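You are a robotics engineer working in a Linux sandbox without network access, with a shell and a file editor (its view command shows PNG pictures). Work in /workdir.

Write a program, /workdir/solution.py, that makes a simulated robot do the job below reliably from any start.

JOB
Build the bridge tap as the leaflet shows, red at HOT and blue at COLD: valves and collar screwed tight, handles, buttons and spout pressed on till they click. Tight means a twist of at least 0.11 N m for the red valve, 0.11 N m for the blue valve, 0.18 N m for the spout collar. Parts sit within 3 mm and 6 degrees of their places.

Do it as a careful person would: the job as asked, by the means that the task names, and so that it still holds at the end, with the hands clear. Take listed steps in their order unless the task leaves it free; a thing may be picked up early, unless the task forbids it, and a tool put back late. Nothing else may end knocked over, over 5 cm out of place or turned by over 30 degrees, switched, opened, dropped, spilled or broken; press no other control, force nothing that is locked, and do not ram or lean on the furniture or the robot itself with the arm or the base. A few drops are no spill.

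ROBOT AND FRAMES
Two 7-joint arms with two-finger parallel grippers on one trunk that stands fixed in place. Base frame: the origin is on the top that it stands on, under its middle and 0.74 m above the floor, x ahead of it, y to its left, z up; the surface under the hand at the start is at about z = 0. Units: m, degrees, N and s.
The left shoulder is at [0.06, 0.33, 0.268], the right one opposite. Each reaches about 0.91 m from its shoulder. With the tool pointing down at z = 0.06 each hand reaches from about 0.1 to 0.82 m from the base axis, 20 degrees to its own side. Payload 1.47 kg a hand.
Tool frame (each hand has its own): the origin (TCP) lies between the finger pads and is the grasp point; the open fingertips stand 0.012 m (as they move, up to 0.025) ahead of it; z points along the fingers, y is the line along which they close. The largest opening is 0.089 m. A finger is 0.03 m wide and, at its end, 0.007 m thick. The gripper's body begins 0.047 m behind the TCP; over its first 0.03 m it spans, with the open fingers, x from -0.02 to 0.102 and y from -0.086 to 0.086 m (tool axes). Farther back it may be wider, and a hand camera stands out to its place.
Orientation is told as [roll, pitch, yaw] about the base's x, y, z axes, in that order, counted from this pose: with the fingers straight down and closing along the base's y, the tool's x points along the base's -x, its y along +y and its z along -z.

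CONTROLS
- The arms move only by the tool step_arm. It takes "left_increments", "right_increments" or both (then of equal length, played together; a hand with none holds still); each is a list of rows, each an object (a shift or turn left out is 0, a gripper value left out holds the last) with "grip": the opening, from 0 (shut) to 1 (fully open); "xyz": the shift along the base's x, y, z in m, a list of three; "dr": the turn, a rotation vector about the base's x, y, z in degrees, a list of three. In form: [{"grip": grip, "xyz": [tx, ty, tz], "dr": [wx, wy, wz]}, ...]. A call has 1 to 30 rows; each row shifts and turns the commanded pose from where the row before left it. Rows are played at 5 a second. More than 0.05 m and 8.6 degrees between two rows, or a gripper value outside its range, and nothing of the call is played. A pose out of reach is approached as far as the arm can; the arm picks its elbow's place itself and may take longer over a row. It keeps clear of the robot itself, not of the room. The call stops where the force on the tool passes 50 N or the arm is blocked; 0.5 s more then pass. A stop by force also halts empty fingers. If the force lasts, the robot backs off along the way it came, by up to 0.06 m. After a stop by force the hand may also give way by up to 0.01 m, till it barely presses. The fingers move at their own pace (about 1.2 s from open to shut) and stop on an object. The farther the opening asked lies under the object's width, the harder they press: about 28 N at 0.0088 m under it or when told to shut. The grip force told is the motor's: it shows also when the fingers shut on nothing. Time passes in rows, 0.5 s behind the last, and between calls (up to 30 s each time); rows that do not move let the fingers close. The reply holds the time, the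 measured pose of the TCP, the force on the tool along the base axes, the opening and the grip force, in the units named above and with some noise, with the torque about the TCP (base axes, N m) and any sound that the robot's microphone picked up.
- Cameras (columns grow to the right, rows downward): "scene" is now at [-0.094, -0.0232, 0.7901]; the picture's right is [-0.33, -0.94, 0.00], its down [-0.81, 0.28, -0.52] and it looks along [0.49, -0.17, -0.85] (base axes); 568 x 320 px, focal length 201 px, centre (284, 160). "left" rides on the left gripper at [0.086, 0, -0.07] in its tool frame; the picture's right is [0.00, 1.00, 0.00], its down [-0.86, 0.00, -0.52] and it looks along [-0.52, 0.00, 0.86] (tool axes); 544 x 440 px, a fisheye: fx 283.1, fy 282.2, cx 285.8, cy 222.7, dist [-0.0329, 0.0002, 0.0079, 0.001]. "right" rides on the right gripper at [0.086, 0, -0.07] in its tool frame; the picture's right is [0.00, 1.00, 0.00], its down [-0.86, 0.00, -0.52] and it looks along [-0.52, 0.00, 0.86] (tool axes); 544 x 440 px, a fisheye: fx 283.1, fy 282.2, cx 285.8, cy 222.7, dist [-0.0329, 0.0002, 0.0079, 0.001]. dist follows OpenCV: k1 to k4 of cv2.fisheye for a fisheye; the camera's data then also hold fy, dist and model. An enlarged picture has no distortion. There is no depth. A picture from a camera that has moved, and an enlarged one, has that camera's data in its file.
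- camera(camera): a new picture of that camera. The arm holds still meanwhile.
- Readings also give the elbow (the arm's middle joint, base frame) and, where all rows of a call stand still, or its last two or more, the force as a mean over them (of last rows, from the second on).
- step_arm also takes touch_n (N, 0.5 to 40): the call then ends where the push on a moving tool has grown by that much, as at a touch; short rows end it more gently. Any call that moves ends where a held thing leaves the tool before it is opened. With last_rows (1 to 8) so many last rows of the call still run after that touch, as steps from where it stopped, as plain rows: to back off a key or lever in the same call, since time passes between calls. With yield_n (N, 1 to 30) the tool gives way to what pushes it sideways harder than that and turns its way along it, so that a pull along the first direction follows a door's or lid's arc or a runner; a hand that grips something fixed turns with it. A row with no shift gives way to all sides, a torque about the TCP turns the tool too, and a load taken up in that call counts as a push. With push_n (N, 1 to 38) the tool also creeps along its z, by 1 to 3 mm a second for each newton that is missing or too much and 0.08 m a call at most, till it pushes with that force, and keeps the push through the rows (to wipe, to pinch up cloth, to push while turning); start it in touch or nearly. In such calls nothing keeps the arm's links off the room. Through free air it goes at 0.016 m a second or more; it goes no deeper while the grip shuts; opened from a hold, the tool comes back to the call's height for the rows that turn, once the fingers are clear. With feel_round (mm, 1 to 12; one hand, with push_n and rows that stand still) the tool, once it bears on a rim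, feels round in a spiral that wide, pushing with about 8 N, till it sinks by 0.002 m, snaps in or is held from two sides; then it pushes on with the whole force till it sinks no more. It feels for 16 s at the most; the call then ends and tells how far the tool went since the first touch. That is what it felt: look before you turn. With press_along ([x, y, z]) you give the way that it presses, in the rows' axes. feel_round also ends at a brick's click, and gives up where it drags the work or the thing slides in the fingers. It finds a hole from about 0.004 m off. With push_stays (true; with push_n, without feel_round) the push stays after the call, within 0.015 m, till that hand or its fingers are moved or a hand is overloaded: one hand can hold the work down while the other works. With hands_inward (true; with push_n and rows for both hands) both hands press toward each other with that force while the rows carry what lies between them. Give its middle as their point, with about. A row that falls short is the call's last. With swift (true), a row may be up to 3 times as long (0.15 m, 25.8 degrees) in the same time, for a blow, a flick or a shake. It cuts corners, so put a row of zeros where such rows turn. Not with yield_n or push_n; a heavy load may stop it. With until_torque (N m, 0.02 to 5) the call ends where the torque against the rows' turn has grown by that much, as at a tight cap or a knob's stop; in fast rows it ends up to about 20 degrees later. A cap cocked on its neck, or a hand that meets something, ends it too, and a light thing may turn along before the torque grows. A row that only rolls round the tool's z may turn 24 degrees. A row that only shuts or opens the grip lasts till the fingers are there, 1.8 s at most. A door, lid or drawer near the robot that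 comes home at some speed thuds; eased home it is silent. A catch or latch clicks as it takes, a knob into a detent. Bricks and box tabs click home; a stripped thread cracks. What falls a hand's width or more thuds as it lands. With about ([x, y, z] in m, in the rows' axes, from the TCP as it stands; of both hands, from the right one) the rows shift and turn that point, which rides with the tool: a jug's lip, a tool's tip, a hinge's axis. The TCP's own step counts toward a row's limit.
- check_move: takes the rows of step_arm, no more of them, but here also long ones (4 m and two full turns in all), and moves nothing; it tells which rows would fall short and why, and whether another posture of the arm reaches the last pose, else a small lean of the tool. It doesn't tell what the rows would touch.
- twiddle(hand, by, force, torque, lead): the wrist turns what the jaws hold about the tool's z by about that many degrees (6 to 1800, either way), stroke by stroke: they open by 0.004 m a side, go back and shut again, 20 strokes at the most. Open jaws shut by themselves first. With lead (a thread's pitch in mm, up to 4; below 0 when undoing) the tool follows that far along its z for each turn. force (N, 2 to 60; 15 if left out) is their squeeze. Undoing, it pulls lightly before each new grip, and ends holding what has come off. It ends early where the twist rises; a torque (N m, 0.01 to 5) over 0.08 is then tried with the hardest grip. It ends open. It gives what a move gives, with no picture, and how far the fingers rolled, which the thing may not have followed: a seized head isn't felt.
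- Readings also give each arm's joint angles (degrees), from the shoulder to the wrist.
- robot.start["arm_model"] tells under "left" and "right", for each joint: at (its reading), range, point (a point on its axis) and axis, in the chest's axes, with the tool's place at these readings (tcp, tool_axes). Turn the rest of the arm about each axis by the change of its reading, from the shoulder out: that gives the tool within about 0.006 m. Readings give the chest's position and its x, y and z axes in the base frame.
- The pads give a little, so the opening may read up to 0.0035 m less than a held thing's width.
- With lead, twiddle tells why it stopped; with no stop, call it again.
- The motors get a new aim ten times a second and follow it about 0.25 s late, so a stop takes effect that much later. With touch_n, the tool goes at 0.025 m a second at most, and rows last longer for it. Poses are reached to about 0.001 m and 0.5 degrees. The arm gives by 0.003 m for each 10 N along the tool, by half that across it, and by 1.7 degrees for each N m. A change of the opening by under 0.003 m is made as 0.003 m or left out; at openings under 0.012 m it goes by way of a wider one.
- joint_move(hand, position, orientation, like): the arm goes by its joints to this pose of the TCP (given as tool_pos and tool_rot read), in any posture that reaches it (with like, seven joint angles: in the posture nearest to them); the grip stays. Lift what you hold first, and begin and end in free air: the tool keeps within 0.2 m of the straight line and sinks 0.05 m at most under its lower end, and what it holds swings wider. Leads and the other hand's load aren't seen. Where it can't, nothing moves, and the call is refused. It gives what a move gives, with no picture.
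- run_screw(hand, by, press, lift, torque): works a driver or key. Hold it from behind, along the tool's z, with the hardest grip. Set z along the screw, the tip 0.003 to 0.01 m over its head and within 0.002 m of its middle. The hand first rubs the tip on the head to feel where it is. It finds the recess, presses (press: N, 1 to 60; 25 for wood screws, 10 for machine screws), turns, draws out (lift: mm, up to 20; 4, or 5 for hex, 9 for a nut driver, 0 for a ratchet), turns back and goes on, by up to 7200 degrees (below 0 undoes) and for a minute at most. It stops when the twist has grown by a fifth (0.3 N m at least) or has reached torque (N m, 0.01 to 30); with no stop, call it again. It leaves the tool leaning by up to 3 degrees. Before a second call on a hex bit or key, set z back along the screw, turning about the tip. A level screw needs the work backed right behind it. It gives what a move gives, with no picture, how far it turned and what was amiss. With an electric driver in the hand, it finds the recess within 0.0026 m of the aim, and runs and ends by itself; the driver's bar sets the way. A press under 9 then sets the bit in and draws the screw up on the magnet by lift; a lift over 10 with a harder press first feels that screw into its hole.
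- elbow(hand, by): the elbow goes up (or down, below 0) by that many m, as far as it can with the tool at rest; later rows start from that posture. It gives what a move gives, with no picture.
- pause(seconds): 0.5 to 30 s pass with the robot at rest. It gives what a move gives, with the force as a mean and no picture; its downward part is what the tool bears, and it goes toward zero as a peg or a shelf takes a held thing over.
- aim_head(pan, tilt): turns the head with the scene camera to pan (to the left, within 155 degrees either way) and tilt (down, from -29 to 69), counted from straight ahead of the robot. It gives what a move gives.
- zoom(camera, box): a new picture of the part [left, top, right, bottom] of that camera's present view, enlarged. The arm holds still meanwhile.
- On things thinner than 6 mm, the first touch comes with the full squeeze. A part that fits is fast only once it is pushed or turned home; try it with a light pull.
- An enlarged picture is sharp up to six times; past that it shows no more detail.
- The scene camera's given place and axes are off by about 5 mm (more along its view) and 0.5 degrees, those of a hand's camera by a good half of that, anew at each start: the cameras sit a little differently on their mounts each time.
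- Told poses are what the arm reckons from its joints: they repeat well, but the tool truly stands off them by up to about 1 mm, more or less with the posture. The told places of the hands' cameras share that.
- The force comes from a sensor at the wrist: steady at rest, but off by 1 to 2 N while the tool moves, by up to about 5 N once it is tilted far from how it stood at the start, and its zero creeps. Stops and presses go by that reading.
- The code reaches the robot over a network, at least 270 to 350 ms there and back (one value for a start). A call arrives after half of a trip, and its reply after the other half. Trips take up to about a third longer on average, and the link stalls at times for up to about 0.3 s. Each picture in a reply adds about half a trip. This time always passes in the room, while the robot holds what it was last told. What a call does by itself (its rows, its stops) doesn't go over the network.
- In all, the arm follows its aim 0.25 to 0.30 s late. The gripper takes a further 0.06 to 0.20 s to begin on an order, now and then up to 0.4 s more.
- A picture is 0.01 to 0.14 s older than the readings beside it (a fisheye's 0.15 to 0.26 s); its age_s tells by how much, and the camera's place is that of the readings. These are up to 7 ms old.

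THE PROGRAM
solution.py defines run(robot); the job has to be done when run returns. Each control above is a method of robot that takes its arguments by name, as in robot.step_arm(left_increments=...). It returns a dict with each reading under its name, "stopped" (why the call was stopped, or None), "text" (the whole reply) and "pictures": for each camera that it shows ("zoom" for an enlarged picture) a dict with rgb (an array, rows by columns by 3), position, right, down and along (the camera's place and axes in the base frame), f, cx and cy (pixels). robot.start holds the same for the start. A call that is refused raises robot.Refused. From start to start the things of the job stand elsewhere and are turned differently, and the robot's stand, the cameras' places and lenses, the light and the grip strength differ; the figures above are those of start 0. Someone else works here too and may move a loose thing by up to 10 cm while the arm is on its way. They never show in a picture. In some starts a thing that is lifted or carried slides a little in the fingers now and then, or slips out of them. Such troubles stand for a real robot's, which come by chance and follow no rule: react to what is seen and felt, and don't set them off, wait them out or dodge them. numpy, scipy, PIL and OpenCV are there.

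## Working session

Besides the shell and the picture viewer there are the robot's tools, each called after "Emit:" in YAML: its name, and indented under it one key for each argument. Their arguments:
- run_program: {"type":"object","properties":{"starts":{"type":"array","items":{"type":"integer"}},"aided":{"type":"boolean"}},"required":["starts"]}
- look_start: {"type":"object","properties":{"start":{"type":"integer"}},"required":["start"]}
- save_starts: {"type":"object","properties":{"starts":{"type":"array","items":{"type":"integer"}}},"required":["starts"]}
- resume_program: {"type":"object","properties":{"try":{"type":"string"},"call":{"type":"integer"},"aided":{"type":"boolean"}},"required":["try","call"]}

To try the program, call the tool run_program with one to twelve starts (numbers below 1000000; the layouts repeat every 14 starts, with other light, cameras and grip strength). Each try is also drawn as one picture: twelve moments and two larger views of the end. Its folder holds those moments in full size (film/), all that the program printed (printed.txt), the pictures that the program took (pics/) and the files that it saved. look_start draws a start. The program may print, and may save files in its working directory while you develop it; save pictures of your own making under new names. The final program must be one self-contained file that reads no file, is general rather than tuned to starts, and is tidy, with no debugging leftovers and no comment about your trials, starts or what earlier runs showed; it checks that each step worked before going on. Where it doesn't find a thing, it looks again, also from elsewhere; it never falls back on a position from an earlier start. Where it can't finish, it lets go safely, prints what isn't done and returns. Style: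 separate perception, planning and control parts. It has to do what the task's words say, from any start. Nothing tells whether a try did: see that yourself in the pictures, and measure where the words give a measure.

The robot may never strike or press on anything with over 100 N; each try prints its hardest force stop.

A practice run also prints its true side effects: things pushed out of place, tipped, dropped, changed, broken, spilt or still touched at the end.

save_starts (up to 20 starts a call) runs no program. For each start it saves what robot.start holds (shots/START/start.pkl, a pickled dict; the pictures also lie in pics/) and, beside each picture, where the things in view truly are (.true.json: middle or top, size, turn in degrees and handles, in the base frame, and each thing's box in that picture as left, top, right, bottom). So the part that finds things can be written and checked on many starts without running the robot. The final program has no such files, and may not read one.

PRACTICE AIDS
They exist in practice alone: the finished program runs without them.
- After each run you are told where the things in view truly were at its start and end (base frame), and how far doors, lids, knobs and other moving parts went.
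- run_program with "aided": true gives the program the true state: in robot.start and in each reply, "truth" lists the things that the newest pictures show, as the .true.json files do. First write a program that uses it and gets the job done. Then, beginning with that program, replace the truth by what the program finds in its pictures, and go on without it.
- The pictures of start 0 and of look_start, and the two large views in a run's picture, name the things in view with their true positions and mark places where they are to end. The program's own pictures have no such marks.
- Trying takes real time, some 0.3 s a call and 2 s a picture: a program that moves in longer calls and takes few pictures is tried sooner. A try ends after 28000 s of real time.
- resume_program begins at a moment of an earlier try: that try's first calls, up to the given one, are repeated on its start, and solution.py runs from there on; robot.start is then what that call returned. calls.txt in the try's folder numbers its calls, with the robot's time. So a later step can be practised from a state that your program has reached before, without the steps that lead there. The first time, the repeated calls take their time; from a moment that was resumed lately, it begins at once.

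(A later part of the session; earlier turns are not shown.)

```bash
cd /workdir && sed "s/  */ /g;s/'//g;s/, /,/g" runs/066_start1/moves.txt | awk '$1>=233 && $1<=238 || $1>=263 && $1<=266' | cut -c1-330; grep -n "fixtures" runs/066_start1/out.txt; export OMP_NUM_THREADS=1 OPENBLAS_NUM_THREADS=1; python3 rp.py 066_start1 -p 46 47 48 52
```

```text
233 542.0 step l (1,{grip: 0.6059}) | [0.183,-0.0063,0.112] [-0.1,0.1,175.1] lag [-0.1 0.0 0.0][0.1 -0.1 -0.2] F [0.4,-0.2,0.6] M [0.04,0.04,-0.01] 0.054 0.0 [ 60. -11. 10. 149. 3. 41. 63.] 
235 543.7 step l (1,{xyz: [0.0,0.0,-0.0],dr: [0.0,-0.0,-0.0]}) | [0.183,-0.0063,0.112] [-0.1,0.1,175.1] lag [-0.1 0.0 0.0][0.1 -0.1 -0.2] F [0.4,-0.2,0.5] M [0.04,0.03,0.0] 0.054 0.1 [ 60. -11. 10. 149. 3. 41. 63.] 
236 546.9 step l (11,{xyz: [0.0,0.0,-0.0045],dr: [-0.0,-0.0,0.0]}) {touch_n: 7} | [0.1829,-0.0068,0.068] [-0.2,0.2,175.1] lag [-0.2 -0.5 6.0][0.2 -0.2 -0.2] F [-0.5,0.9,0.9] M [-0.03,-0.06,0.02] 0.054 0.0 [ 59. -4. 11. 151. 1. 32. 65.] stopped in row 11 (left hand): the force on the tool changed by as much as was asked; the comm
237 548.8 step l (5,{}) | [0.1829,-0.0068,0.0681] [-0.1,0.2,175.1] lag [-0.2 -0.5 0.1][0.1 -0.2 -0.2] F [-0.1,0.6,0.1] M [-0.05,-0.02,0.01] 0.054 0.1 [ 59. -4. 11. 151. 1. 32. 64.] 
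238 551.5 step l (9,{xyz: [-0.0,-0.0001,0.0045],dr: [0.0092,-0.0231,-0.0178]}) {touch_n: 15} | [0.1827,-0.007,0.1084] [-0.1,0.1,175.1] lag [-0.1 -0.2 0.3][0.0 0.1 0.0] F [-0.2,0.3,0.1] M [-0.03,-0.04,-0.02] 0.054 0.0 [ 59. -10. 11. 149. 3. 40. 63.] 
264 618.1 step l (1,{xyz: [0.0,-0.0,0.0],dr: [-0.0,-0.0,0.0]}) | [0.1837,-0.0066,0.1121] [-0.2,0.0,175.5] lag [0.4 -0.2 0.1][0.2 -0.0 0.2] F [0.2,-0.1,0.6] M [0.02,0.0,0.0] 0.054 0.0 [ 66. -10. 4. 149. 1. 41. 65.] 
265 621.4 step l (11,{xyz: [0.0,0.0,-0.0045],dr: [0.0,0.0,-0.0]}) {touch_n: 7} | [0.1833,-0.0065,0.0683] [-0.3,0.2,175.5] lag [-0.0 -0.1 6.3][0.3 -0.2 0.2] F [-0.7,0.4,1.1] M [0.0,-0.07,0.03] 0.054 0.1 [ 65. -3. 5. 151. 0. 32. 66.] stopped in row 11 (left hand): the force on the tool changed by as much as was asked; the commande
266 623.3 step l (5,{}) | [0.1835,-0.0065,0.0684] [-0.2,0.0,175.5] lag [0.2 -0.1 0.1][0.2 -0.0 0.2] F [-0.4,0.6,0.8] M [-0.02,-0.05,0.03] 0.054 0.0 [ 65. -3. 5. 151. 0. 32. 65.] 
3:  54.3 fixtures None None
5:  71.5 fixtures ('[228.8 -48.3]', np.float64(0.1), np.int64(1)) [572.4 12.6]
```

View /workdir/m.png

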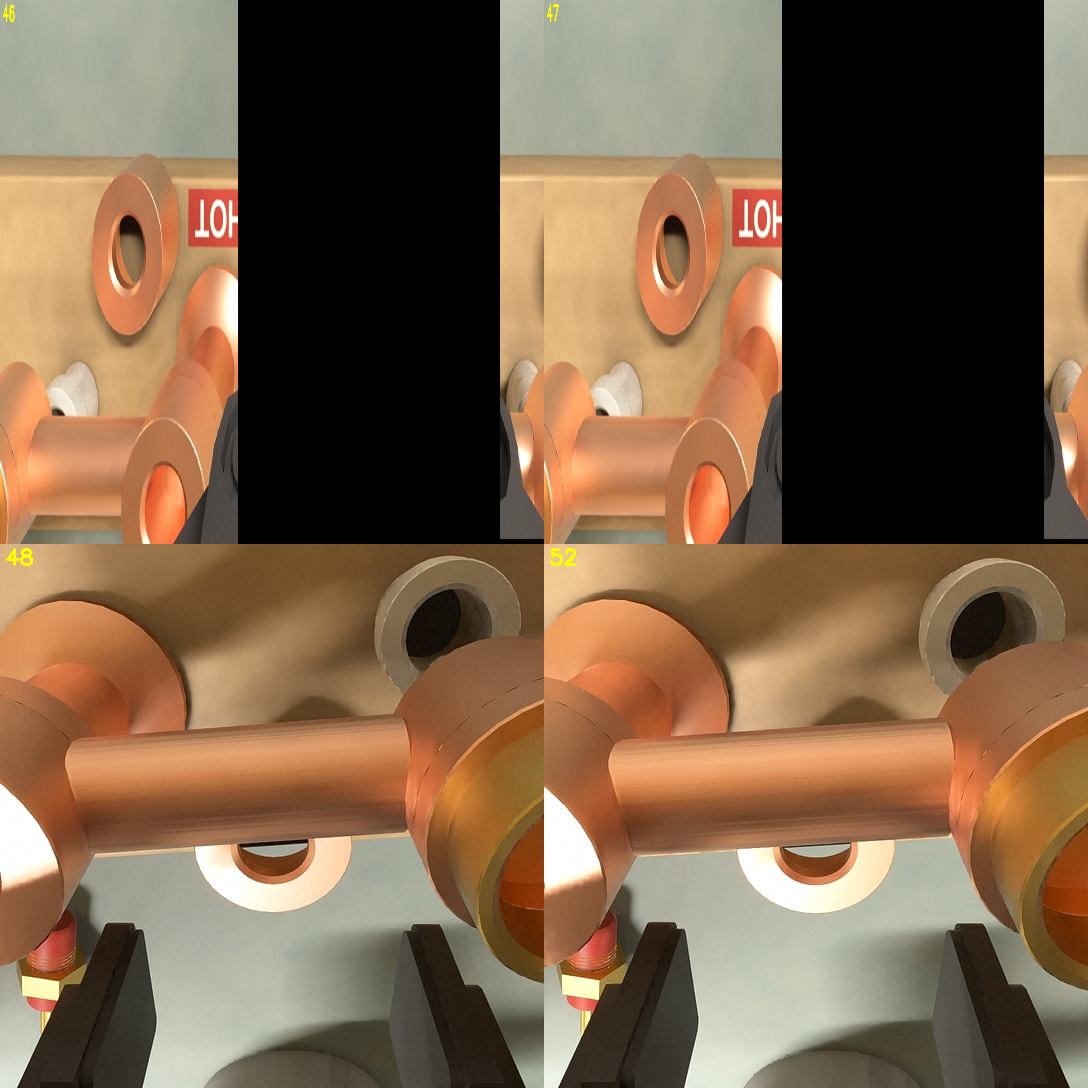

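```bash
cd /workdir && cat src/g_grasp.py
```

```text
HOVER = 0.05
OVERSHOOT = 0.0015


def shows_spigot(grasps):
    """At which grasps of the spout the hand's camera sees the spigot."""
    spigot = UP * 0.012
    local = np.einsum("ni,nij->nj", spigot - grasps[:, :3, 3], grasps[:, :3, :3])
    ahead = unit(local - MOUNT[:3, 3]) @ MOUNT[:3, 2] > np.cos(np.radians(38))
    return (ahead & ~blocked(MOUNT[:3, 3], local, hand_cover(BY_PIPE.width))
            & ~blocked(spigot, apply(grasps, MOUNT[None, :3, 3])[:, 0], cover_of(SPOUT.shape, np.eye(4))))


def off_bulges(hold, grasps):
    """At which grasps the pads keep off whatever stands out beyond their opening."""
    x, y, z = np.moveaxis((hold.shape.skin[0] - grasps[:, None, :3, 3]) @ grasps[:, :3, :3], 2, 0)
    beyond, behind = np.abs(y) - hold.width / 2, fingertip(hold.width) - z
    return ~((np.abs(x) < 0.016) & (beyond > 0.0004) & (beyond < 0.012) & (behind > -0.0005) & (behind < 0.04)).any(1)


@functools.lru_cache(maxsize=None)
def grasps_of(hold, fine):
    """Tool poses in a part's frame, their costs, and for each the number of its direction."""
    tip, line, found = fingertip(hold.width), hold.line, []
    anchors = line[12::12] if hold is BY_PIPE else line.mean(0, keepdims=True)
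    depths = (2.5, 4, 6, 8.5, 12, 16) if fine else (4, 6, 8.5, 12, 16, 22)
    across, tilts = range(-15, 16, 3) if fine else (0, -6, 6, -11, 11), range(-165, 181, 15)
    if hold is BY_BALLS:
        depths, across, tilts = (6.5, 8.5), (0,), (0, -10, 10, 170, 180, 190)
    offsets = np.array([(x * MM, 0, depth * MM - tip) for depth in depths for x in across])
    frames = hold.frames or about_axis(*range(0, 360, 6 if fine else 20))
    for way, (frame, tilt) in enumerate(itertools.product(frames, tilts)):
        axes = frame @ TOOL_DOWN @ spin((0, 1, 0), tilt)
        places = (anchors[:, None] + offsets @ axes.T).reshape(-1, 3)
        x, y, z = np.moveaxis((line - places[:, None]) @ axes, 2, 0)
        on = (np.abs(x) < 0.0135) & (np.abs(y) < hold.width / 2 + 0.001) & (z < tip - 0.002) & (z > tip - 0.036)
        count = np.maximum(on.sum(1), 1)
        edge = np.maximum((z * on).sum(1) / count - tip + 0.008, 0) + 0.3 * np.abs((x * on).sum(1)) / count
        depth = np.tile(offsets[:, 2] + tip, len(anchors))
        costs = 1 - np.minimum(count, 24) / min(len(line), 24) + 60 * edge + 2 * depth
        poses = np.tile(pose(axes=axes), (len(places), 1, 1))
        poses[:, :3, 3] = places
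        if hold is BY_PIPE:
            costs += 6 * ~shows_spigot(poses)
        good = on.sum(1) >= hold.cover
        if hold.shape:
            good[good] = off_bulges(hold, poses[good])
        found.append((poses[good], costs[good], np.full(good.sum(), way)))
    return [np.concatenate(column) for column in zip(*found)]


def pinch_on(thing):
    """A hold for a thing that lies where none of its own can be used: the pads close on it from any side."""
    spread = apply(thing.place, thing.kind.shape.cloud) - thing.middle
    girth = 2 * np.linalg.norm(spread[:, :2], axis=1).max()
    line = apply(inverse(thing.place), thing.middle + np.outer((0, 0.3, 0.6), UP) * spread[:, 2].max())
    frames = tuple(thing.place[:3, :3].T @ axes @ spin((0, 1, 0), lean)
                   for axes in about_axis(*range(0, 360, 10)) for lean in (0, 7.5))
    return Hold(0.013, girth, line, 1, frames)


def backed(tool, distance):
    """A pose on the way by which the open hand comes to a grasp and withdraws from it."""
    return shifted(tool, distance * unit(UP - tool[:3, 2]))


def pickable(thing, hold, fine):
    """The grasps of a thing that come from above, with their costs and directions."""
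    grasps, costs, ways = grasps_of(hold, fine)
    tools = thing.place @ grasps
    slopes = np.abs(tools[:, 2, :3])
    lowest = tools[:, 2, 3] - slopes @ (0.012, hold.width / 2 + 0.008, fingertip(hold.width))
    steepest = 0.75 if fine and thing.place[2, 2] < 0.7 else 0.3
    good = (tools[:, 2, 2] < -0.45) & (slopes[:, 1] < steepest) & (lowest > 0)
    return grasps[good], (costs + 2.5 * (1 + tools[:, 2, 2]) + 4 * slopes[:, 1])[good], ways[good]


def tightness(space, tools, standoff):
    """The cost of how near the gripper comes to things at these grasps and on its way to them and away."""
    costs, ways = np.zeros(len(tools)), unit(UP - tools[:, :3, 2])
    for shifts in [ways * distance for distance in np.linspace(0, standoff, round(standoff / 0.02) + 1)] + [UP * 0.025]:
        free, moved = np.isfinite(costs), tools.copy()
        moved[:, :3, 3] += shifts
        if free.any():
            room = space.hand_clearance(moved[free])
            costs[free] = np.maximum(costs[free], np.where(room > 0, 300 * np.maximum(0.004 - room, 0), np.inf))
    return costs


def pick_chain(tool, kind):
    return [backed(tool, kind.standoff), tool, raised(tool, HOVER)]


def place_chain(tool, kind, rise):
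    return [raised(tool, rise), raised(tool, rise / 2), tool, backed(tool, kind.standoff)]


@dataclass
class Transfer:
    """A way to take a thing and put it elsewhere: the grasp, the posture to begin from, the opening and the goals."""
    cost: float = np.inf
    hold: Hold = None
    grasp: np.ndarray = None
    posture: np.ndarray = None
    gap: float = 0.0
    goals: np.ndarray = None


def lean_costs(goals, grasps):
    """For each goal and grasp, the cost of holding the tool other than pointing down; it may not point up."""
    slope = goals[:, 2, :3] @ grasps[:, :3, 2].T
    return np.where(slope < 0.1, 1 + slope, np.inf)


def plan_placing(space, now, kind, grasp, goals, rise):
    """Of the goals for a held part, the best one, the posture above it and the cost."""
    leans = lean_costs(goals, grasp[None])[:, 0]
    goals = goals[leans < leans.min() + 0.02]
    goals = goals[space.hand_clearance(goals @ grasp) > 0] if len(goals) else goals
    for batch in (goals[k::1 + len(goals) // 10] for k in range(min(len(goals), 1 + len(goals) // 10))):
        postures, costs = space.postures([place_chain(T @ grasp, kind, rise) for T in batch], now)
        if np.isfinite(costs).any():
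            return batch[costs.argmin()], postures[costs.argmin()], costs.min()
    return None, None, np.inf


def has_room(space, goals, grasp):
    """Whether the hand with this grasp is free at one of the goals that suit the grasp best."""
    best = lean_costs(goals, grasp[None])[:, 0].argsort()[:24]
    return space.hand_clearance(goals[best] @ grasp).max() > 0


def plan_transfer(space, laden, now, thing, hold, goals, rise, fine):
    """A good way for an arm to take a thing to one of some poses; laden is its free space once it has the thing."""
    best, tried = Transfer(), 0
    grasps, costs, ways = pickable(thing, hold, fine)
    if len(grasps) == 0 or len(goals) == 0:
        return best
    costs = costs + lean_costs(goals, grasps).min(0)
    costs[~space.within_reach(thing.place @ grasps)] = np.inf
    lowest = {way: costs[ways == way].min() for way in np.unique(ways[np.isfinite(costs)])}
    queue = sorted(lowest, key=lowest.get)
    for batch in (queue[k:k + 18] for k in range(0, len(queue), 18)):
        if lowest[batch[0]] + 1 > best.cost or tried >= 12:
            break
        index = np.flatnonzero(np.isin(ways, batch))
        costs[index] += tightness(space, thing.place @ grasps[index], thing.kind.standoff)
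        index = index[np.argsort(costs[index])][:np.isfinite(costs[index]).sum()]
        leaders = index[np.unique(ways[index], return_index=True)[1]]
        postures, efforts = space.postures([pick_chain(thing.place @ grasps[i], thing.kind) for i in leaders], now)
        for k in np.argsort(costs[leaders] + efforts)[:np.isfinite(efforts).sum()]:
            if costs[leaders[k]] + efforts[k] + 0.6 > best.cost or tried >= (3 if best.hold else 12):
                break
            i = next((i for i in index[ways[index] == ways[leaders[k]]] if has_room(laden, goals, grasps[i])), None)
            if i is not None:
                tried += 1
                total = costs[i] + efforts[k] + plan_placing(laden, postures[k], thing.kind, grasps[i], goals, rise)[2]
                if total < best.cost:
                    best = Transfer(total, hold, grasps[i], postures[k], space.gap, goals)
    return best


def alike(kind, T):
    """The poses in which a part does as well as in this one."""
    return np.array([T @ turned(UP, turn) for turn in range(0, 360, kind.period if kind.period > 60 else 20)])


def free_spots(table, obstacles, near, feet, avoid, count=5):
    """Places on the table with room around them: close to a point, far from the robot's feet, not at one to avoid."""
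    cells = table.cells(0.02)
    cells = cells[(table.inside(cells) > 0.1) & (np.linalg.norm((cells - avoid)[:, :2], axis=1) > 0.03)]
    room = obstacles.clearance(np.c_[cells + UP * 0.02, np.zeros(len(cells))], 0.09)
    cramped = np.maximum(0.28 - cdist(cells[:, :2], feet[:, :2]), 0).sum(1)
    costs, spots = np.linalg.norm(cells - near, axis=1) + 4 * (0.09 - room) + 2 * cramped, []
    costs[room < 0.045] = np.inf
    while len(spots) < count and np.isfinite(costs).any():
        spots.append(cells[costs.argmin()])
        costs[np.linalg.norm(cells - spots[-1], axis=1) < 0.1] = np.inf
    return spots


def poses_at(shape, spots, turns, height=0.0005):
    """Poses in which a shape is just over the table at these spots, turned in these ways and about the vertical."""
    axes = [spin(UP, yaw) @ R for R in turns for yaw in range(0, 360, 45)]
    return np.array([settled(shape, pose(spot - R @ shape.middle, R), height) for spot in spots for R in axes])


def put_downs(kind, spots, height=0.0005):
    """Sets of poses in which a part may be let go on the table at these spots, the most useful first.

    A part that is let go on an edge tips over from there, onto its foot or its side.
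    """
    def tilted(tilt):
        return [(tilt, roll) for roll in range(30 * (kind.period == 60), 360 if tilt % 180 else 1, kind.period or 20)]

    tilts = (0, 30, 60, 75, 180) if kind is HANDLE else (0, 30, 90, 105, 180) if kind.falls else (90,)
    for option in [kind.falls] if kind is SPOUT else map(tilted, tilts):
        yield poses_at(kind.shape, spots, [spin((0, 1, 0), tilt) @ spin(UP, roll) for tilt, roll in option], height)


def clearing_shifts(thing, obstacles, table):
    """The shifts that would give a thing more room, the best first. On the tap's base, the room above it counts."""
    points = apply(thing.place, thing.kind.shape.skin[0][::3])
    points = points + UP * 0.04 * (points[:, 2].min() > 0.015)
    shifts = np.array([length * level(way) for length in (0.035, 0.024, 0.013) for way in range(0, 360, 15)])
    spheres = np.pad(points + np.linspace(0, shifts, 8)[:, :, None], ((0, 0), (0, 0), (0, 0), (0, 1)))
    room = np.array([obstacles.clearance(stage, 0.3) for stage in spheres])
    gains = room.min(2).mean(0) + 0.3 * np.minimum(table.inside(thing.middle + shifts), 0.15)
    return [shifts[k] for k in np.argsort(-gains) if (room[-1, k] - room[0, k]).mean() > 0.002]


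def on_top(points, shift, lean):
    """Tool poses in which shut fingertips that lean so far rest on top of a thing with these points."""
    upper = points[points[:, 2] > points[:, 2].max() - 0.001]
    top = np.r_[np.median(upper[:, :2], axis=0), upper[:, 2].max() + 0.001]
    ways, turns = (range(0, 360, 30), range(0, 360, 90)) if lean else ([0], range(0, 360, 30))
    return [touching(top + off * shift, axes)
            for off in (0, 0.12) for way in ways for axes in leant(turned(UP, way), [lean], turns)]


def from_behind(points, way):
    """Tool poses in which the shut fingertips are about to push a thing with these points along a way."""
    foot, tools = np.r_[points[:, :2].mean(0), points[:, 2].min() + 0.004], []
    for off in (-30, 0, 30):
        for axes in leant(turned(UP, heading(way) + off), (-30, -45, -60, -75), (0, 90, 180, 270)):
            tips = apply(touching(foot, axes), fingers_shape(0.0).cloud)
            lead = (tips[tips[:, 2] < points[:, 2].max() + 0.004] @ way).max() - (points @ way).min()
            tools.append(touching(foot - lead * way, axes))
    return tools


def ways_to_shift(thing, shifts, tries):
    """Shifts of a thing, each with chains of tool poses that make it. Each try begins with another manner."""
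    points = apply(thing.place, thing.kind.shape.skin[0])
    manners = collections.deque([((shift, on_top(points, shift, 0), UP * 0.01) for shift in shifts[:6]),
                                 ((shift, from_behind(points, unit(shift)), -0.005 * unit(shift)) for shift in shifts),
                                 ((shift, on_top(points, shift, 40), UP * 0.01) for shift in shifts[:6])])
    manners.rotate(-tries)
    for shift, tools, back in itertools.chain(*manners):
        yield shift, [[shifted(T, back - 0.04 * T[:3, 2]), shifted(T, back), T, shifted(T, shift)] for T in tools]


def way_out(thing, tap):
    """The shift that brings a thing on the tap's base out from under the bridge; zero if it is not there."""
    points = apply(inverse(tap.place) @ thing.place, thing.kind.shape.skin[0])
    side, half = np.sign(points[:, 0].mean()), np.array([0.022, PILLAR_SPACING + 0.022, 0.025])
    under = points[(np.abs(points - UP * 0.053) < half).all(1)]
    return (half[0] - (side * under[:, 0]).min()) * side * tap.place[:3, 0] + UP * 0.003 if len(under) else np.zeros(3)


def from_above(T, height, gap):
    """The tool pointing down the axis of a thing at T, with its fingertips at a height above the foot."""
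    return T @ pose(UP * (height + fingertip(gap)), TOOL_DOWN)


def leant(place, leans, turns):
    """Axes of a tool over a thing at a pose: turned about its own z, and leant about the thing's y."""
    return [place[:3, :3] @ spin((0, 1, 0), lean) @ spin(UP, turn) @ TOOL_DOWN for lean in leans for turn in turns]


def touching(point, axes):
    """The pose of a tool with these axes whose shut fingertips touch a point from above."""
    tips = fingers_shape(0.0).cloud @ axes.T
    return pose(point - tips[tips[:, 2] < tips[:, 2].min() + 0.0002].mean(0), axes)


def plan_strokes(space, now, grips, standoff):
    """For turning a part by the last joint from one of these grips: the cost, the first posture and the stroke."""
    postures, costs = space.postures([[raised(T, standoff), T] for T in grips], now, steady=True)
    for stroke in (240, 120, 60):
        for i in np.argsort(costs)[:np.isfinite(costs).sum()]:
            low = space.arm.solve(grips[i], postures[[i]])[0][0]
            sweep = np.outer(np.linspace(-stroke / 2, stroke / 2, stroke // 10 + 1), np.eye(7)[6]) * space.arm.roll
            passed = np.vstack([low + sweep, postures[[i]] + sweep[0]])
            if abs(low[6]) + stroke / 2 < 152 and space.clearance(passed).min() > 0:
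                return costs[i] + 240 / stroke, postures[i] + sweep[0], stroke
    return np.inf, None, 0
```

```bash
cd /workdir && cat src/e_arm.py | sed -n 1,208p; grep -n "def fingers_shape" -B3 -A22 src/*.py
```

```text
# ======================================================================
# PLANNING
# ======================================================================

MOST_LEAN_BACK = 68
# Postures with the arm in an upright plane and the tool pointing down, high over the table.
# The last one is tucked in so far that the arm can swing past the mast.
POISED = np.array([(0, -38, 0, 122, 0, 94, 0), (0, -15, 0, 105, 0, 88, 0), (0, -52, 0, 110, 0, 112, 0)], float)


def screws(points, axes, degrees):
    """The motions (n x 7 x 4 x 4) that turn by these angles about the joints' axes."""
    R = Rotation.from_rotvec((axes * np.radians(degrees)[..., None]).reshape(-1, 3)).as_matrix()
    T = np.tile(np.eye(4), degrees.shape + (1, 1))
    T[..., :3, :3] = R.reshape(degrees.shape + (3, 3))
    T[..., :3, 3] = points - (T[..., :3, :3] @ points[..., None])[..., 0]
    return T


class Arm:
    """The kinematics of one arm. A posture is a row of seven joint angles in degrees.

    balked holds the tool poses that the arm has fallen short of.
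    """

    def __init__(self, model, chest):
        self.points = apply(chest, model["point"])
        self.axes = unit(np.array(model["axis"]) @ chest[:3, :3].T)
        self.home = chest @ pose(model["tcp"], axes_from(model["tool_axes"][2], model["tool_axes"][0]))
        back = self.frames(-np.array([model["at"]]))[0]
        self.points = np.array([apply(T, p) for T, p in zip(back, self.points)])
        self.axes = np.array([T[:3, :3] @ a for T, a in zip(back, self.axes)])
        self.home = back[7] @ self.home
        self.low, self.high = np.array(model["range"]).T
        self.low[1] = max(self.low[1], -MOST_LEAN_BACK)
        self.shoulder, self.balked = self.points[0], []
        self.sense, self.roll = np.sign(self.axes[0, 2]), np.sign(self.axes[6] @ self.home[:3, 2])
        mirror = (1, -np.sign(self.shoulder[1]), 1)
        links = [(link, beads(np.multiply(a, mirror), np.multiply(b, mirror), r)) for link, a, b, r in LINK_COVER]
        self.link = np.concatenate([np.full(len(spheres), link) for link, spheres in links])
        self.cover = np.vstack([spheres for _, spheres in links]) + np.r_[self.shoulder, 0]

    def frames(self, Q):
        """For each posture, the motion of each link away from the all-zero posture."""
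        steps = screws(self.points, self.axes, np.asarray(Q, float))
        F = [np.tile(np.eye(4), (len(Q), 1, 1))]
        for k in range(7):
            F.append(F[-1] @ steps[:, k])
        return np.stack(F, 1)

    def tool(self, Q):
        return self.frames(Q)[:, 7] @ self.home

    def slack(self, Q):
        """How far the joint nearest to one of its limits is from it."""
        return np.minimum(Q - self.low, self.high - Q).min(-1)

    def strain(self, Q):
        """A measure of how awkward postures are: near a limit or a dead point, or far from elbow-up."""
        ease = np.linalg.svd(self.jacobian(Q)[1], compute_uv=False)[:, -1]
        return (np.maximum(1 - self.slack(Q) / 30, 0) ** 2 * 2 + np.maximum(1 - ease / 0.08, 0) ** 2 * 4
                + (Q[:, 2] / 80) ** 2 + (Q[:, 4] / 240) ** 2)

    def spheres(self, posture, gap):
        """The cover of the whole arm and its gripper."""
        F, hand = self.frames([posture]), hand_cover(gap)
        hand = hand[(hand[:, 3] > 0.009) | (np.arange(len(hand)) % 4 == 0)]
        return np.vstack([place_cover(F, self.cover, self.link)[0],
                          np.c_[apply(F[0, 7] @ self.home, hand[:, :3]), hand[:, 3]]])

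    def jacobian(self, Q):
        F = self.frames(Q)
        T = F[:, 7] @ self.home
        axes = (F[:, :7, :3, :3] @ self.axes[..., None])[..., 0]
        points = (F[:, :7, :3, :3] @ self.points[..., None])[..., 0] + F[:, :7, :3, 3]
        return T, np.concatenate([np.cross(axes, T[:, None, :3, 3] - points), 0.3 * axes], 2).transpose(0, 2, 1)

    def solve(self, goals, Q, rounds=30, ease=0.0):
        """Postures near Q that put the tool at the goals, and which of them do.

        With ease, the spare freedom is used to draw the joints away from their limits.
        """
        Q = np.array(Q, float)
        goals = np.broadcast_to(goals, (len(Q), 4, 4))
        for step in range(rounds + 1):
            T, J = self.jacobian(Q)
            turn = Rotation.from_matrix(goals[:, :3, :3] @ T[:, :3, :3].transpose(0, 2, 1)).as_rotvec()
            error = np.c_[goals[:, :3, 3] - T[:, :3, 3], 0.3 * turn]
            size = np.linalg.norm(error, axis=1)
            if step == rounds or (not ease and size.max(initial=0) < 1e-4):
                return Q, size < 5e-4
            push = np.clip(self.low + 25 - Q, 0, 30) - np.clip(Q - self.high + 25, 0, 30)
            push = np.radians(push) * (ease if step < rounds - 6 else 0)
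            damping = (1e-5 + 0.05 * size ** 2)[:, None, None] * np.eye(6)
            rest = error[..., None] - J @ push[..., None]
            Jt = J.transpose(0, 2, 1)
            move = np.degrees(push + (Jt @ np.linalg.solve(J @ Jt + damping, rest))[..., 0])
            Q += move / np.maximum(1, np.abs(move).max(1, keepdims=True) / 25)
            if ease:
                Q[:, ::2] = wrap(Q[:, ::2])
                Q[:, 1::2] = np.clip(Q[:, 1::2], self.low[1::2], self.high[1::2])

    def poised(self, bearings):
        """The poised postures, turned to each of these compass angles: 3 x n x 7."""
        return POISED[:, None] + np.outer(wrap(self.sense * np.asarray(bearings)), np.eye(7)[0])

    def bearing(self, posture):
        """The compass angle of the wrist from the shoulder."""
        return heading(apply(self.frames([posture])[0, 5], self.points[5]) - self.shoulder)

    def seeds(self, goal):
        """Elbow-up postures that face the goal, to start the search from."""
        towards = heading(goal[:3, 3] - 0.2 * goal[:3, 2] - self.shoulder)
        near = apart(goal[:3, 3], self.shoulder) < 0.42
        wrists = ((0, 60), (90, 60), (-90, 60), (170, -50), (-170, -50), (0, -30))
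        Q = np.array([[self.sense * (towards + swing), -35 if near else 10, -self.sense * swing,
                       150 if near else 110, roll, bend, 0]
                      for swing in (0, -50, 50) for roll, bend in wrists], float)
        T = self.tool(Q)
        twist = np.arctan2(T[:, :3, 1] @ goal[:3, 0], T[:, :3, 0] @ goal[:3, 0])
        Q[:, 6] = np.degrees(twist) * self.roll
        Q[:, ::2] = wrap(Q[:, ::2])
        return Q


# Capsules that cover the right arm in its all-zero posture: link, both ends and radius,
# in mm from the shoulder. The left arm is its mirror image.
LINK_COVER = (
    (0, (0, 0, -250), (0, 0, -110), 52), (0, (0, 0, -275), (0, 0, -275), 66), (0, (-60, 0, -235), (-85, 0, -235), 30),
    (1, (0, 0, -100), (0, 0, -20), 51), (1, (0, -14, 0), (0, 30, 0), 53),
    (2, (0, 72, -5), (0, 72, 110), 51), (2, (0, 60, 110), (0, 0, 110), 50), (2, (0, 0, 110), (0, 0, 180), 47),
    (3, (0, 0, 180), (10, 10, 245), 46), (3, (10, 10, 245), (52, 25, 293), 47), (3, (52, 25, 293), (52, -40, 293), 49),
    (4, (52, -66, 293), (-22, -66, 372), 49), (4, (-22, -60, 372), (-22, -5, 378), 47),
    (4, (-25, 0, 378), (-25, 0, 480), 42),
    (5, (-25, -3, 480), (-25, -52, 565), 39), (5, (-25, -52, 565), (-25, -54, 640), 39),
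    (6, (-25, -15, 635), (-25, 15, 635), 42), (6, (-25, 0, 640), (-101, 0, 632), 43),
    (6, (-60, 0, 662), (-60, 0, 662), 43), (6, (-101, 0, 635), (-101, 0, 745), 41))


def beads(start, end, radius, spacing=0.7):
    """Spheres (x, y, z, radius in m) along a capsule that is given in mm."""
    count = 1 + int(np.ceil(np.linalg.norm(np.subtract(end, start)) / (radius * spacing)))
    return np.c_[np.linspace(start, end, count), np.full(count, radius)] * MM


def cover_of(shape, place):
    """Spheres around a shape that stands at this pose."""
    spheres = []
    for T, half, corner in shape.blocks:
        radius, length = np.hypot(*half[:2]) + corner, max(half[2] - corner / 2, 0)
        ends = apply(place @ T, [UP * length, -UP * length]) / MM
        spheres.append(beads(*ends, 1.12 * radius / MM, spacing=1.5))
    return np.vstack(spheres)


def finger_cover(gap):
    """Spheres that cover the ends of the fingers at an opening, in the tool frame."""
    half, tip = gap / 2 / MM, fingertip(gap) / MM
    return np.vstack([beads((x, side * (half + 3.5), tip - 3.8), (x, side * (half + 3.5), tip - 30), 4.0, spacing=1.4)
                      for side in (-1, 1) for x in (-12.5, -4, 4, 12.5)])


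def hand_cover(gap):
    """Spheres that cover the gripper at an opening, in the tool frame."""
    half, tip = gap / 2 / MM, fingertip(gap) / MM
    swing = np.arcsin((half - 9) / 55) + 0.4
    capsules = [((89, 0, -79), (89, 0, -79), 23), ((75, 0, -90), (40, 0, -115), 10),
                ((-46, 0, -82), (-46, 0, -98), 22), ((0, -14, -112), (0, 14, -112), 38),
                ((0, -42, -146), (0, 42, -146), 15), ((0, -18, -82), (0, 18, -82), 33),
                ((0, -26, -62), (0, 26, -62), 23)]
    for side in (-1, 1):
        knee = (0, side * (35 + 44 * np.sin(swing)), -91 + 44 * np.cos(swing))
        capsules += [((0, side * (half + 6), tip - 19), (0, side * (half + 10), tip - 44), 9.5),
                     ((0, side * (half + 12), tip - 48), knee, 14), (knee, (0, side * 35, -91), 13)]
    return np.vstack([beads(*capsule, spacing=1.4) for capsule in capsules] + [finger_cover(gap)])


def carried(spheres, poses):
    """The spheres (n x m x 4) at each of n poses."""
    moved = np.tile(spheres, (len(poses), 1, 1))
    moved[..., :3] = apply(poses, spheres[:, :3])
    return moved


def place_cover(frames, cover, link):
    """The spheres of a cover (n x m x 4) for n sets of link motions."""
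    spheres = np.tile(cover, (len(frames), 1, 1))
    for k in np.unique(link):
        spheres[:, link == k] = carried(cover[link == k], frames[:, k])
    return spheres


def between(a, b):
    """For each set of spheres in a, the least distance to the spheres b (one set, or one for each)."""
    p, q = a[..., :3], np.swapaxes(b[..., :3], -1, -2)
    squares = (p ** 2).sum(-1)[..., None] + (q ** 2).sum(-2)[..., None, :] - 2 * p @ q
    return (np.sqrt(np.abs(squares)) - a[..., 3:] - b[..., None, :, 3]).min((-1, -2))


# Roughly how far the arm's end moves for each degree of each joint.
JOINT_SWEEP = np.radians([0.55, 0.55, 0.45, 0.5, 0.25, 0.28, 0.1])
# The robot refuses to bring its own links nearer to each other than about this, or to enter the zone round a foot.
OWN_MARGIN = 0.018
FOOT_ZONE = Shape([Lathe([(82, 20), (82, 100)])], 0.02)
# So many poses are tested at a time, which bounds the memory that it takes.
BATCH = 60


src/b_parts.py-4-
src/b_parts.py-5-
src/b_parts.py-6-@functools.lru_cache(maxsize=64)
src/b_parts.py:7:def fingers_shape(gap):
src/b_parts.py-8-    """The ends of both fingers at an opening, in the tool frame."""
src/b_parts.py-9-    half, tip, flat = gap / 2 / MM, fingertip(gap) / MM, turned((1, 0, 0), 90)
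src/b_parts.py-10-    layers = ((rectangle(-14.73, 14.73, tip - 38.5, tip - 1.15, 2.8), 0, 2),
src/b_parts.py-11-              (rectangle(-16.1, 16.1, tip - 40, tip, 3.9), 2, 6.9),
src/b_parts.py-12-              (rectangle(-8, 8, tip - 38, tip - 11.5), 6.9, 13.9))
src/b_parts.py-13-    return Shape([Prism(face, side * (half + inner), side * (half + outer), flat, "dark")
src/b_parts.py-14-                  for side in (-1, 1) for face, inner, outer in layers], 0.001)
src/b_parts.py-15-
src/b_parts.py-16-
src/b_parts.py-17-def valve_shape(colour):
src/b_parts.py-18-    return Shape([Lathe([(7.6, 0), (8.9, 1.4), (8.9, 20)], colour=colour),
src/b_parts.py-19-                  Lathe([(13.88, 20), (13.88, 30.3)], sides=6, colour="brass"),
src/b_parts.py-20-                  Lathe([(9.4, 30.3), (9.4, 42)], colour=colour),
src/b_parts.py-21-                  Lathe([(4, 42), (4, 65), (3, 66)], sides=24, colour="brass")])
src/b_parts.py-22-
src/b_parts.py-23-
src/b_parts.py-24-def handle_shape():
src/b_parts.py-25-    ball = [(5.65 * np.cos(a), 24.2 + 5.65 * np.sin(a)) for a in np.radians([-35, -10, 10, 30, 50, 70, 89])]
src/b_parts.py-26-    arms = [Lathe([(3.6, 9), (3.6, 20)] + ball, sides=24,
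src/b_parts.py-27-                  place=turned(UP, 90 * k) @ pose((0, 0, 0.012), spin((0, 1, 0), 90))) for k in range(4)]
src/b_parts.py-28-    sockets = [(6.3, 0), (4.5, 1.8), (4.5, 11), (0, 11), (0, 16), (6.3, 16), (6.3, 20.75), (7.6, 22)]
src/b_parts.py-29-    return Shape([Lathe([(10, 0), (10, 22)], sockets)] + arms)
```

```bash
cd /workdir && cat src/f_plan.py; grep -rn "met something" runs/0[3-6]*/out.txt | cut -c1-150 | head -40
```

```text
class Space:
    """The free space of one arm while the other stands still. Clearances are net of safety margins.

    Elbow and hand stay above floor, for as long as it is not known what stands on the table.
    """

    def __init__(self, arm, other, blocks, gap, load=None, floor=-1.0):
        feet = [(pose(arm.shoulder * (1, side, 0)) @ place, half, corner)
                for side in (-1, 1) for place, half, corner in FOOT_ZONE.blocks]
        self.arm, self.obstacles, self.other, self.floor = arm, Obstacles(blocks + MAST.blocks + feet), other, floor
        self.gap, self.hand = gap, hand_cover(gap) if load is None else np.vstack([hand_cover(gap), load])
        self.hand_margin = np.where(self.hand[:, 2] > -0.035, 0.001, 0.004)
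        self.link = np.r_[arm.link, np.full(len(self.hand), 7)]
        self.cover = np.vstack([arm.cover, np.c_[apply(arm.home, self.hand[:, :3]), self.hand[:, 3]]])
        self.margin = np.r_[np.full(len(arm.link), 0.01), self.hand_margin]
        self.bulky = (self.cover[:, 3] > 0.009) | (np.arange(len(self.link)) % 4 == 0)

    def hand_clearance(self, tools):
        """The clearance of the gripper alone at these tool poses."""
        fixed, rooms = np.vstack([self.other, self.arm.cover[self.arm.link == 0]]), []
        for batch in np.array_split(tools, 1 + len(tools) // BATCH):
            spheres = carried(self.hand, batch)
            rooms.append(np.minimum((self.obstacles.clearance(spheres) - self.hand_margin).min(1),
                                    between(spheres[:, self.bulky[len(self.arm.link):]], fixed) - OWN_MARGIN))
        return np.concatenate(rooms)

    def within_reach(self, tools):
        """Which tool poses are not too far from the shoulder, nor like one that the arm has balked at."""
        good = np.linalg.norm(tools[..., :3, 3] - 0.25 * tools[..., :3, 2] - self.arm.shoulder, axis=-1) < 0.76
        for T in self.arm.balked:
            good &= np.linalg.norm((tools - T) * (0.04, 0.04, 0.04, 1), axis=(-2, -1)) > 0.02
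        return good

    def clearance(self, Q):
        """The clearance of the whole arm in these postures."""
        if len(Q) > BATCH:
            return np.concatenate([self.clearance(Q[k:k + BATCH]) for k in range(0, len(Q), BATCH)])
        spheres = place_cover(self.arm.frames(Q), self.cover, self.link)
        moving = self.link >= 2
        least = (self.obstacles.clearance(spheres[:, moving]) - self.margin[moving]).min(1)
        least = np.minimum(least, between(spheres[:, moving & self.bulky], self.other) - OWN_MARGIN)
        least = np.minimum(least, (spheres[..., 2] - spheres[..., 3])[:, self.link >= 3].min(1) - self.floor)
        for outer, inner in ((7, (0, 1, 2, 3, 4)), (6, (0, 1, 2)), (5, (0, 1)), (4, (0,))):
            a, b = spheres[:, (self.link == outer) & self.bulky], spheres[:, np.isin(self.link, inner)]
            least = np.minimum(least, between(a, b) - (OWN_MARGIN if outer >= 6 else 0.005))
        return least

    def narrowest(self, a, b, floor):
        """The least clearance on the joints' straight way between two postures, or one that is under a floor."""
        way, least = np.linspace(a, b, 2 + int(np.abs(b - a) @ JOINT_SWEEP / 0.02)), np.inf
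        for k in range(min(3, len(way))):
            if least >= floor:
                least = min(least, self.clearance(way[k::3]).min())
        return least

    def stepping_stones(self, start, goal):
        """Postures that are likely to help on a way: both ends lifted or drawn back, and poised ones between them."""
        ends, stones = np.array([start, goal]), []
        for end, T in zip(ends, self.arm.tool(ends)):
            inward = unit((self.arm.shoulder - T[:3, 3]) * (1, 1, 0))
            shifts = [UP * (height - T[2, 3]) for height in (0.15, 0.25, 0.35, 0.45) if height > T[2, 3]]
            shifts += [UP * 0.05, -0.05 * T[:3, 2], 0.1 * (UP - T[:3, 2]), 0.08 * (UP + inward)]
            postures, reached = self.arm.solve(np.array([shifted(T, shift) for shift in shifts]), [end] * len(shifts))
            stones += list(postures[reached])
        hubs = self.arm.poised(np.linspace(self.arm.bearing(start), self.arm.bearing(goal), 5))
        hubs[..., 6] = np.linspace(start[6], goal[6], 5)
        return np.vstack([*stones, *hubs, np.linspace(start, goal, 5)[1:-1]])

    def route(self, start, goal, rng):
        """Postures from start to goal between which the joints can go straight, or None.

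        The way is the shortest through a net of postures. Till the net holds one, it is widened at random
        and less clearance is asked for.
        """
        nodes, new, tested = np.array([start, goal]), self.stepping_stones(start, goal), {}
        for spread, wish in ((0.05, 15), (0.08, 15), (0.04, 8), (0.12, 8), (0.03, 2), (0.08, 2), (0.2, 2), (0.1, 2)):
            nodes = np.vstack([nodes, new[(self.arm.slack(new) > 3) & (self.clearance(new) > 0)]])
            way = self.shortest(nodes, wish * MM, tested)
            if way is not None:
                return way
            parents = np.r_[(0, 1) * 8, rng.integers(len(nodes), size=20)]
            new = nodes[parents] + rng.normal(0, spread, (len(parents), 7)) / JOINT_SWEEP
        return None

    def shortest(self, nodes, wish, tested):
        """The shortest way from the first node to the second, low links counting for more.

        It keeps as clear as is wished, or as its ends are. tested keeps the clearances of links between nodes.
        """
        low, rooms = 30 * np.maximum(0.16 - self.arm.tool(nodes)[:, 2, 3], 0), self.clearance(nodes)
        lengths = 0.1 + cdist(nodes * JOINT_SWEEP, nodes * JOINT_SWEEP, "cityblock") * (1 + np.maximum.outer(low, low))
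        tightest = np.minimum.outer(rooms, rooms)
        lengths[tightest < min(wish, *rooms[:2])] = np.inf
        need = np.minimum(wish, tightest - 0.002)
        for _ in range(120):
            for a, b in (link for link, room in tested.items() if room < need[link]):
                lengths[a, b] = lengths[b, a] = np.inf
            onward, way = dijkstra(lengths, indices=1, return_predecessors=True)[1], [0]
            if onward[0] < 0:
                break
            while way[-1] != 1:
                way.append(onward[way[-1]])
            for link in zip(way, way[1:]):
                if link not in tested:
                    tested[link] = self.narrowest(*nodes[list(link)], min(need[link], 0.002))
                if tested[link] < need[link]:
                    break
            else:
                return nodes[way]
        return None

    def postures(self, chains, now, steady=False):
        """For chains of tool poses (n x m x 4 x 4), the best posture to begin each with, and its cost.

        With steady, the last joint is to be near the middle of its range.
        """
        chains = np.asarray(chains)
        costs, best = np.full(len(chains), np.inf), np.zeros((len(chains), 7))
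        live = np.flatnonzero(self.within_reach(chains).all(1)) if len(chains) else []
        if len(live):
            live = live[self.hand_clearance(chains[live].reshape(-1, 4, 4)).reshape(len(live), -1).min(1) > 0]
        if len(live) == 0:
            return best, costs
        seeds = [np.vstack([now, self.arm.seeds(chains[i, 0])]) for i in live]
        owner = np.repeat(live, len(seeds[0]))
        Q, good = self.arm.solve(chains[owner, 0], np.vstack(seeds), rounds=24, ease=0.3)
        track, owner = Q[good, None], owner[good]
        for k in range(1, chains.shape[1]):
            Q, good = self.arm.solve(chains[owner, k], track[:, -1], rounds=8)
            good &= np.abs(Q - track[:, -1])[:, :6].max(1) < 35
            track, owner = np.concatenate([track, Q[:, None]], 1)[good], owner[good]
        good = self.arm.slack(track).min(1) > 6
        track, owner = track[good], owner[good]
        cost = self.arm.strain(track.reshape(-1, 7)).reshape(track.shape[:2]).mean(1)
        cost += np.abs(track[:, 0] - now) @ JOINT_SWEEP * 0.25 + steady * np.abs(track[:, 0, 6]) / 60
        while (cost < costs[owner] - 0.1).any():
            order = np.argsort(cost)
            order = order[cost[order] < costs[owner[order]] - 0.1]
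            next_ = order[np.unique(owner[order], return_index=True)[1]]
            room = self.clearance(track[next_].reshape(-1, 7)).reshape(len(next_), -1)
            total = cost[next_] + np.where(room > 0, 20 * np.maximum(0.015 - room, 0), np.inf).mean(1)
            better = total < costs[owner[next_]]
            best[owner[next_[better]]], costs[owner[next_[better]]] = track[next_[better], 0], total[better]
            for i in next_:
                cost[(owner == owner[i]) & (np.abs(track[:, 0] - track[i, 0]).max(1) < 8)] = np.inf
        return best, costs


runs/040_start86/out.txt:71: 675.7 TROUBLE the right hand met something ['do', 'bring', 'pick', 'creep'] call 377
runs/043_start91/out.txt:33: 282.4 TROUBLE the left hand met something ['do', 'bring', 'pick', 'creep'] call 154
runs/048_start128/out.txt:119:1845.2 TROUBLE the right hand met something ['do', 'bring', 'pick', 'creep'] call 721
runs/061_start0/out.txt:129:4259.9 TROUBLE the right hand met something ['do', 'bring', 'pick', 'creep'] call 495
runs/062_start0/out.txt:75: 621.3 TROUBLE the right hand met something ['_run', 'fetch', 'pick', 'creep'] call 296
runs/064_start0/out.txt:53: 415.0 TROUBLE the right hand met something ['_run', 'dislodge', 'sweep', 'creep'] call 202
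runs/064_start4/out.txt:51: 381.2 TROUBLE the right hand met something ['_run', 'dislodge', 'sweep', 'creep'] call 187
runs/066_start1/out.txt:52: 546.9 TROUBLE the left hand met something ['_run', 'fetch', 'pick', 'creep'] call 236
runs/066_start1/out.txt:58: 621.4 TROUBLE the left hand met something ['_run', 'fetch', 'pick', 'creep'] call 265
```

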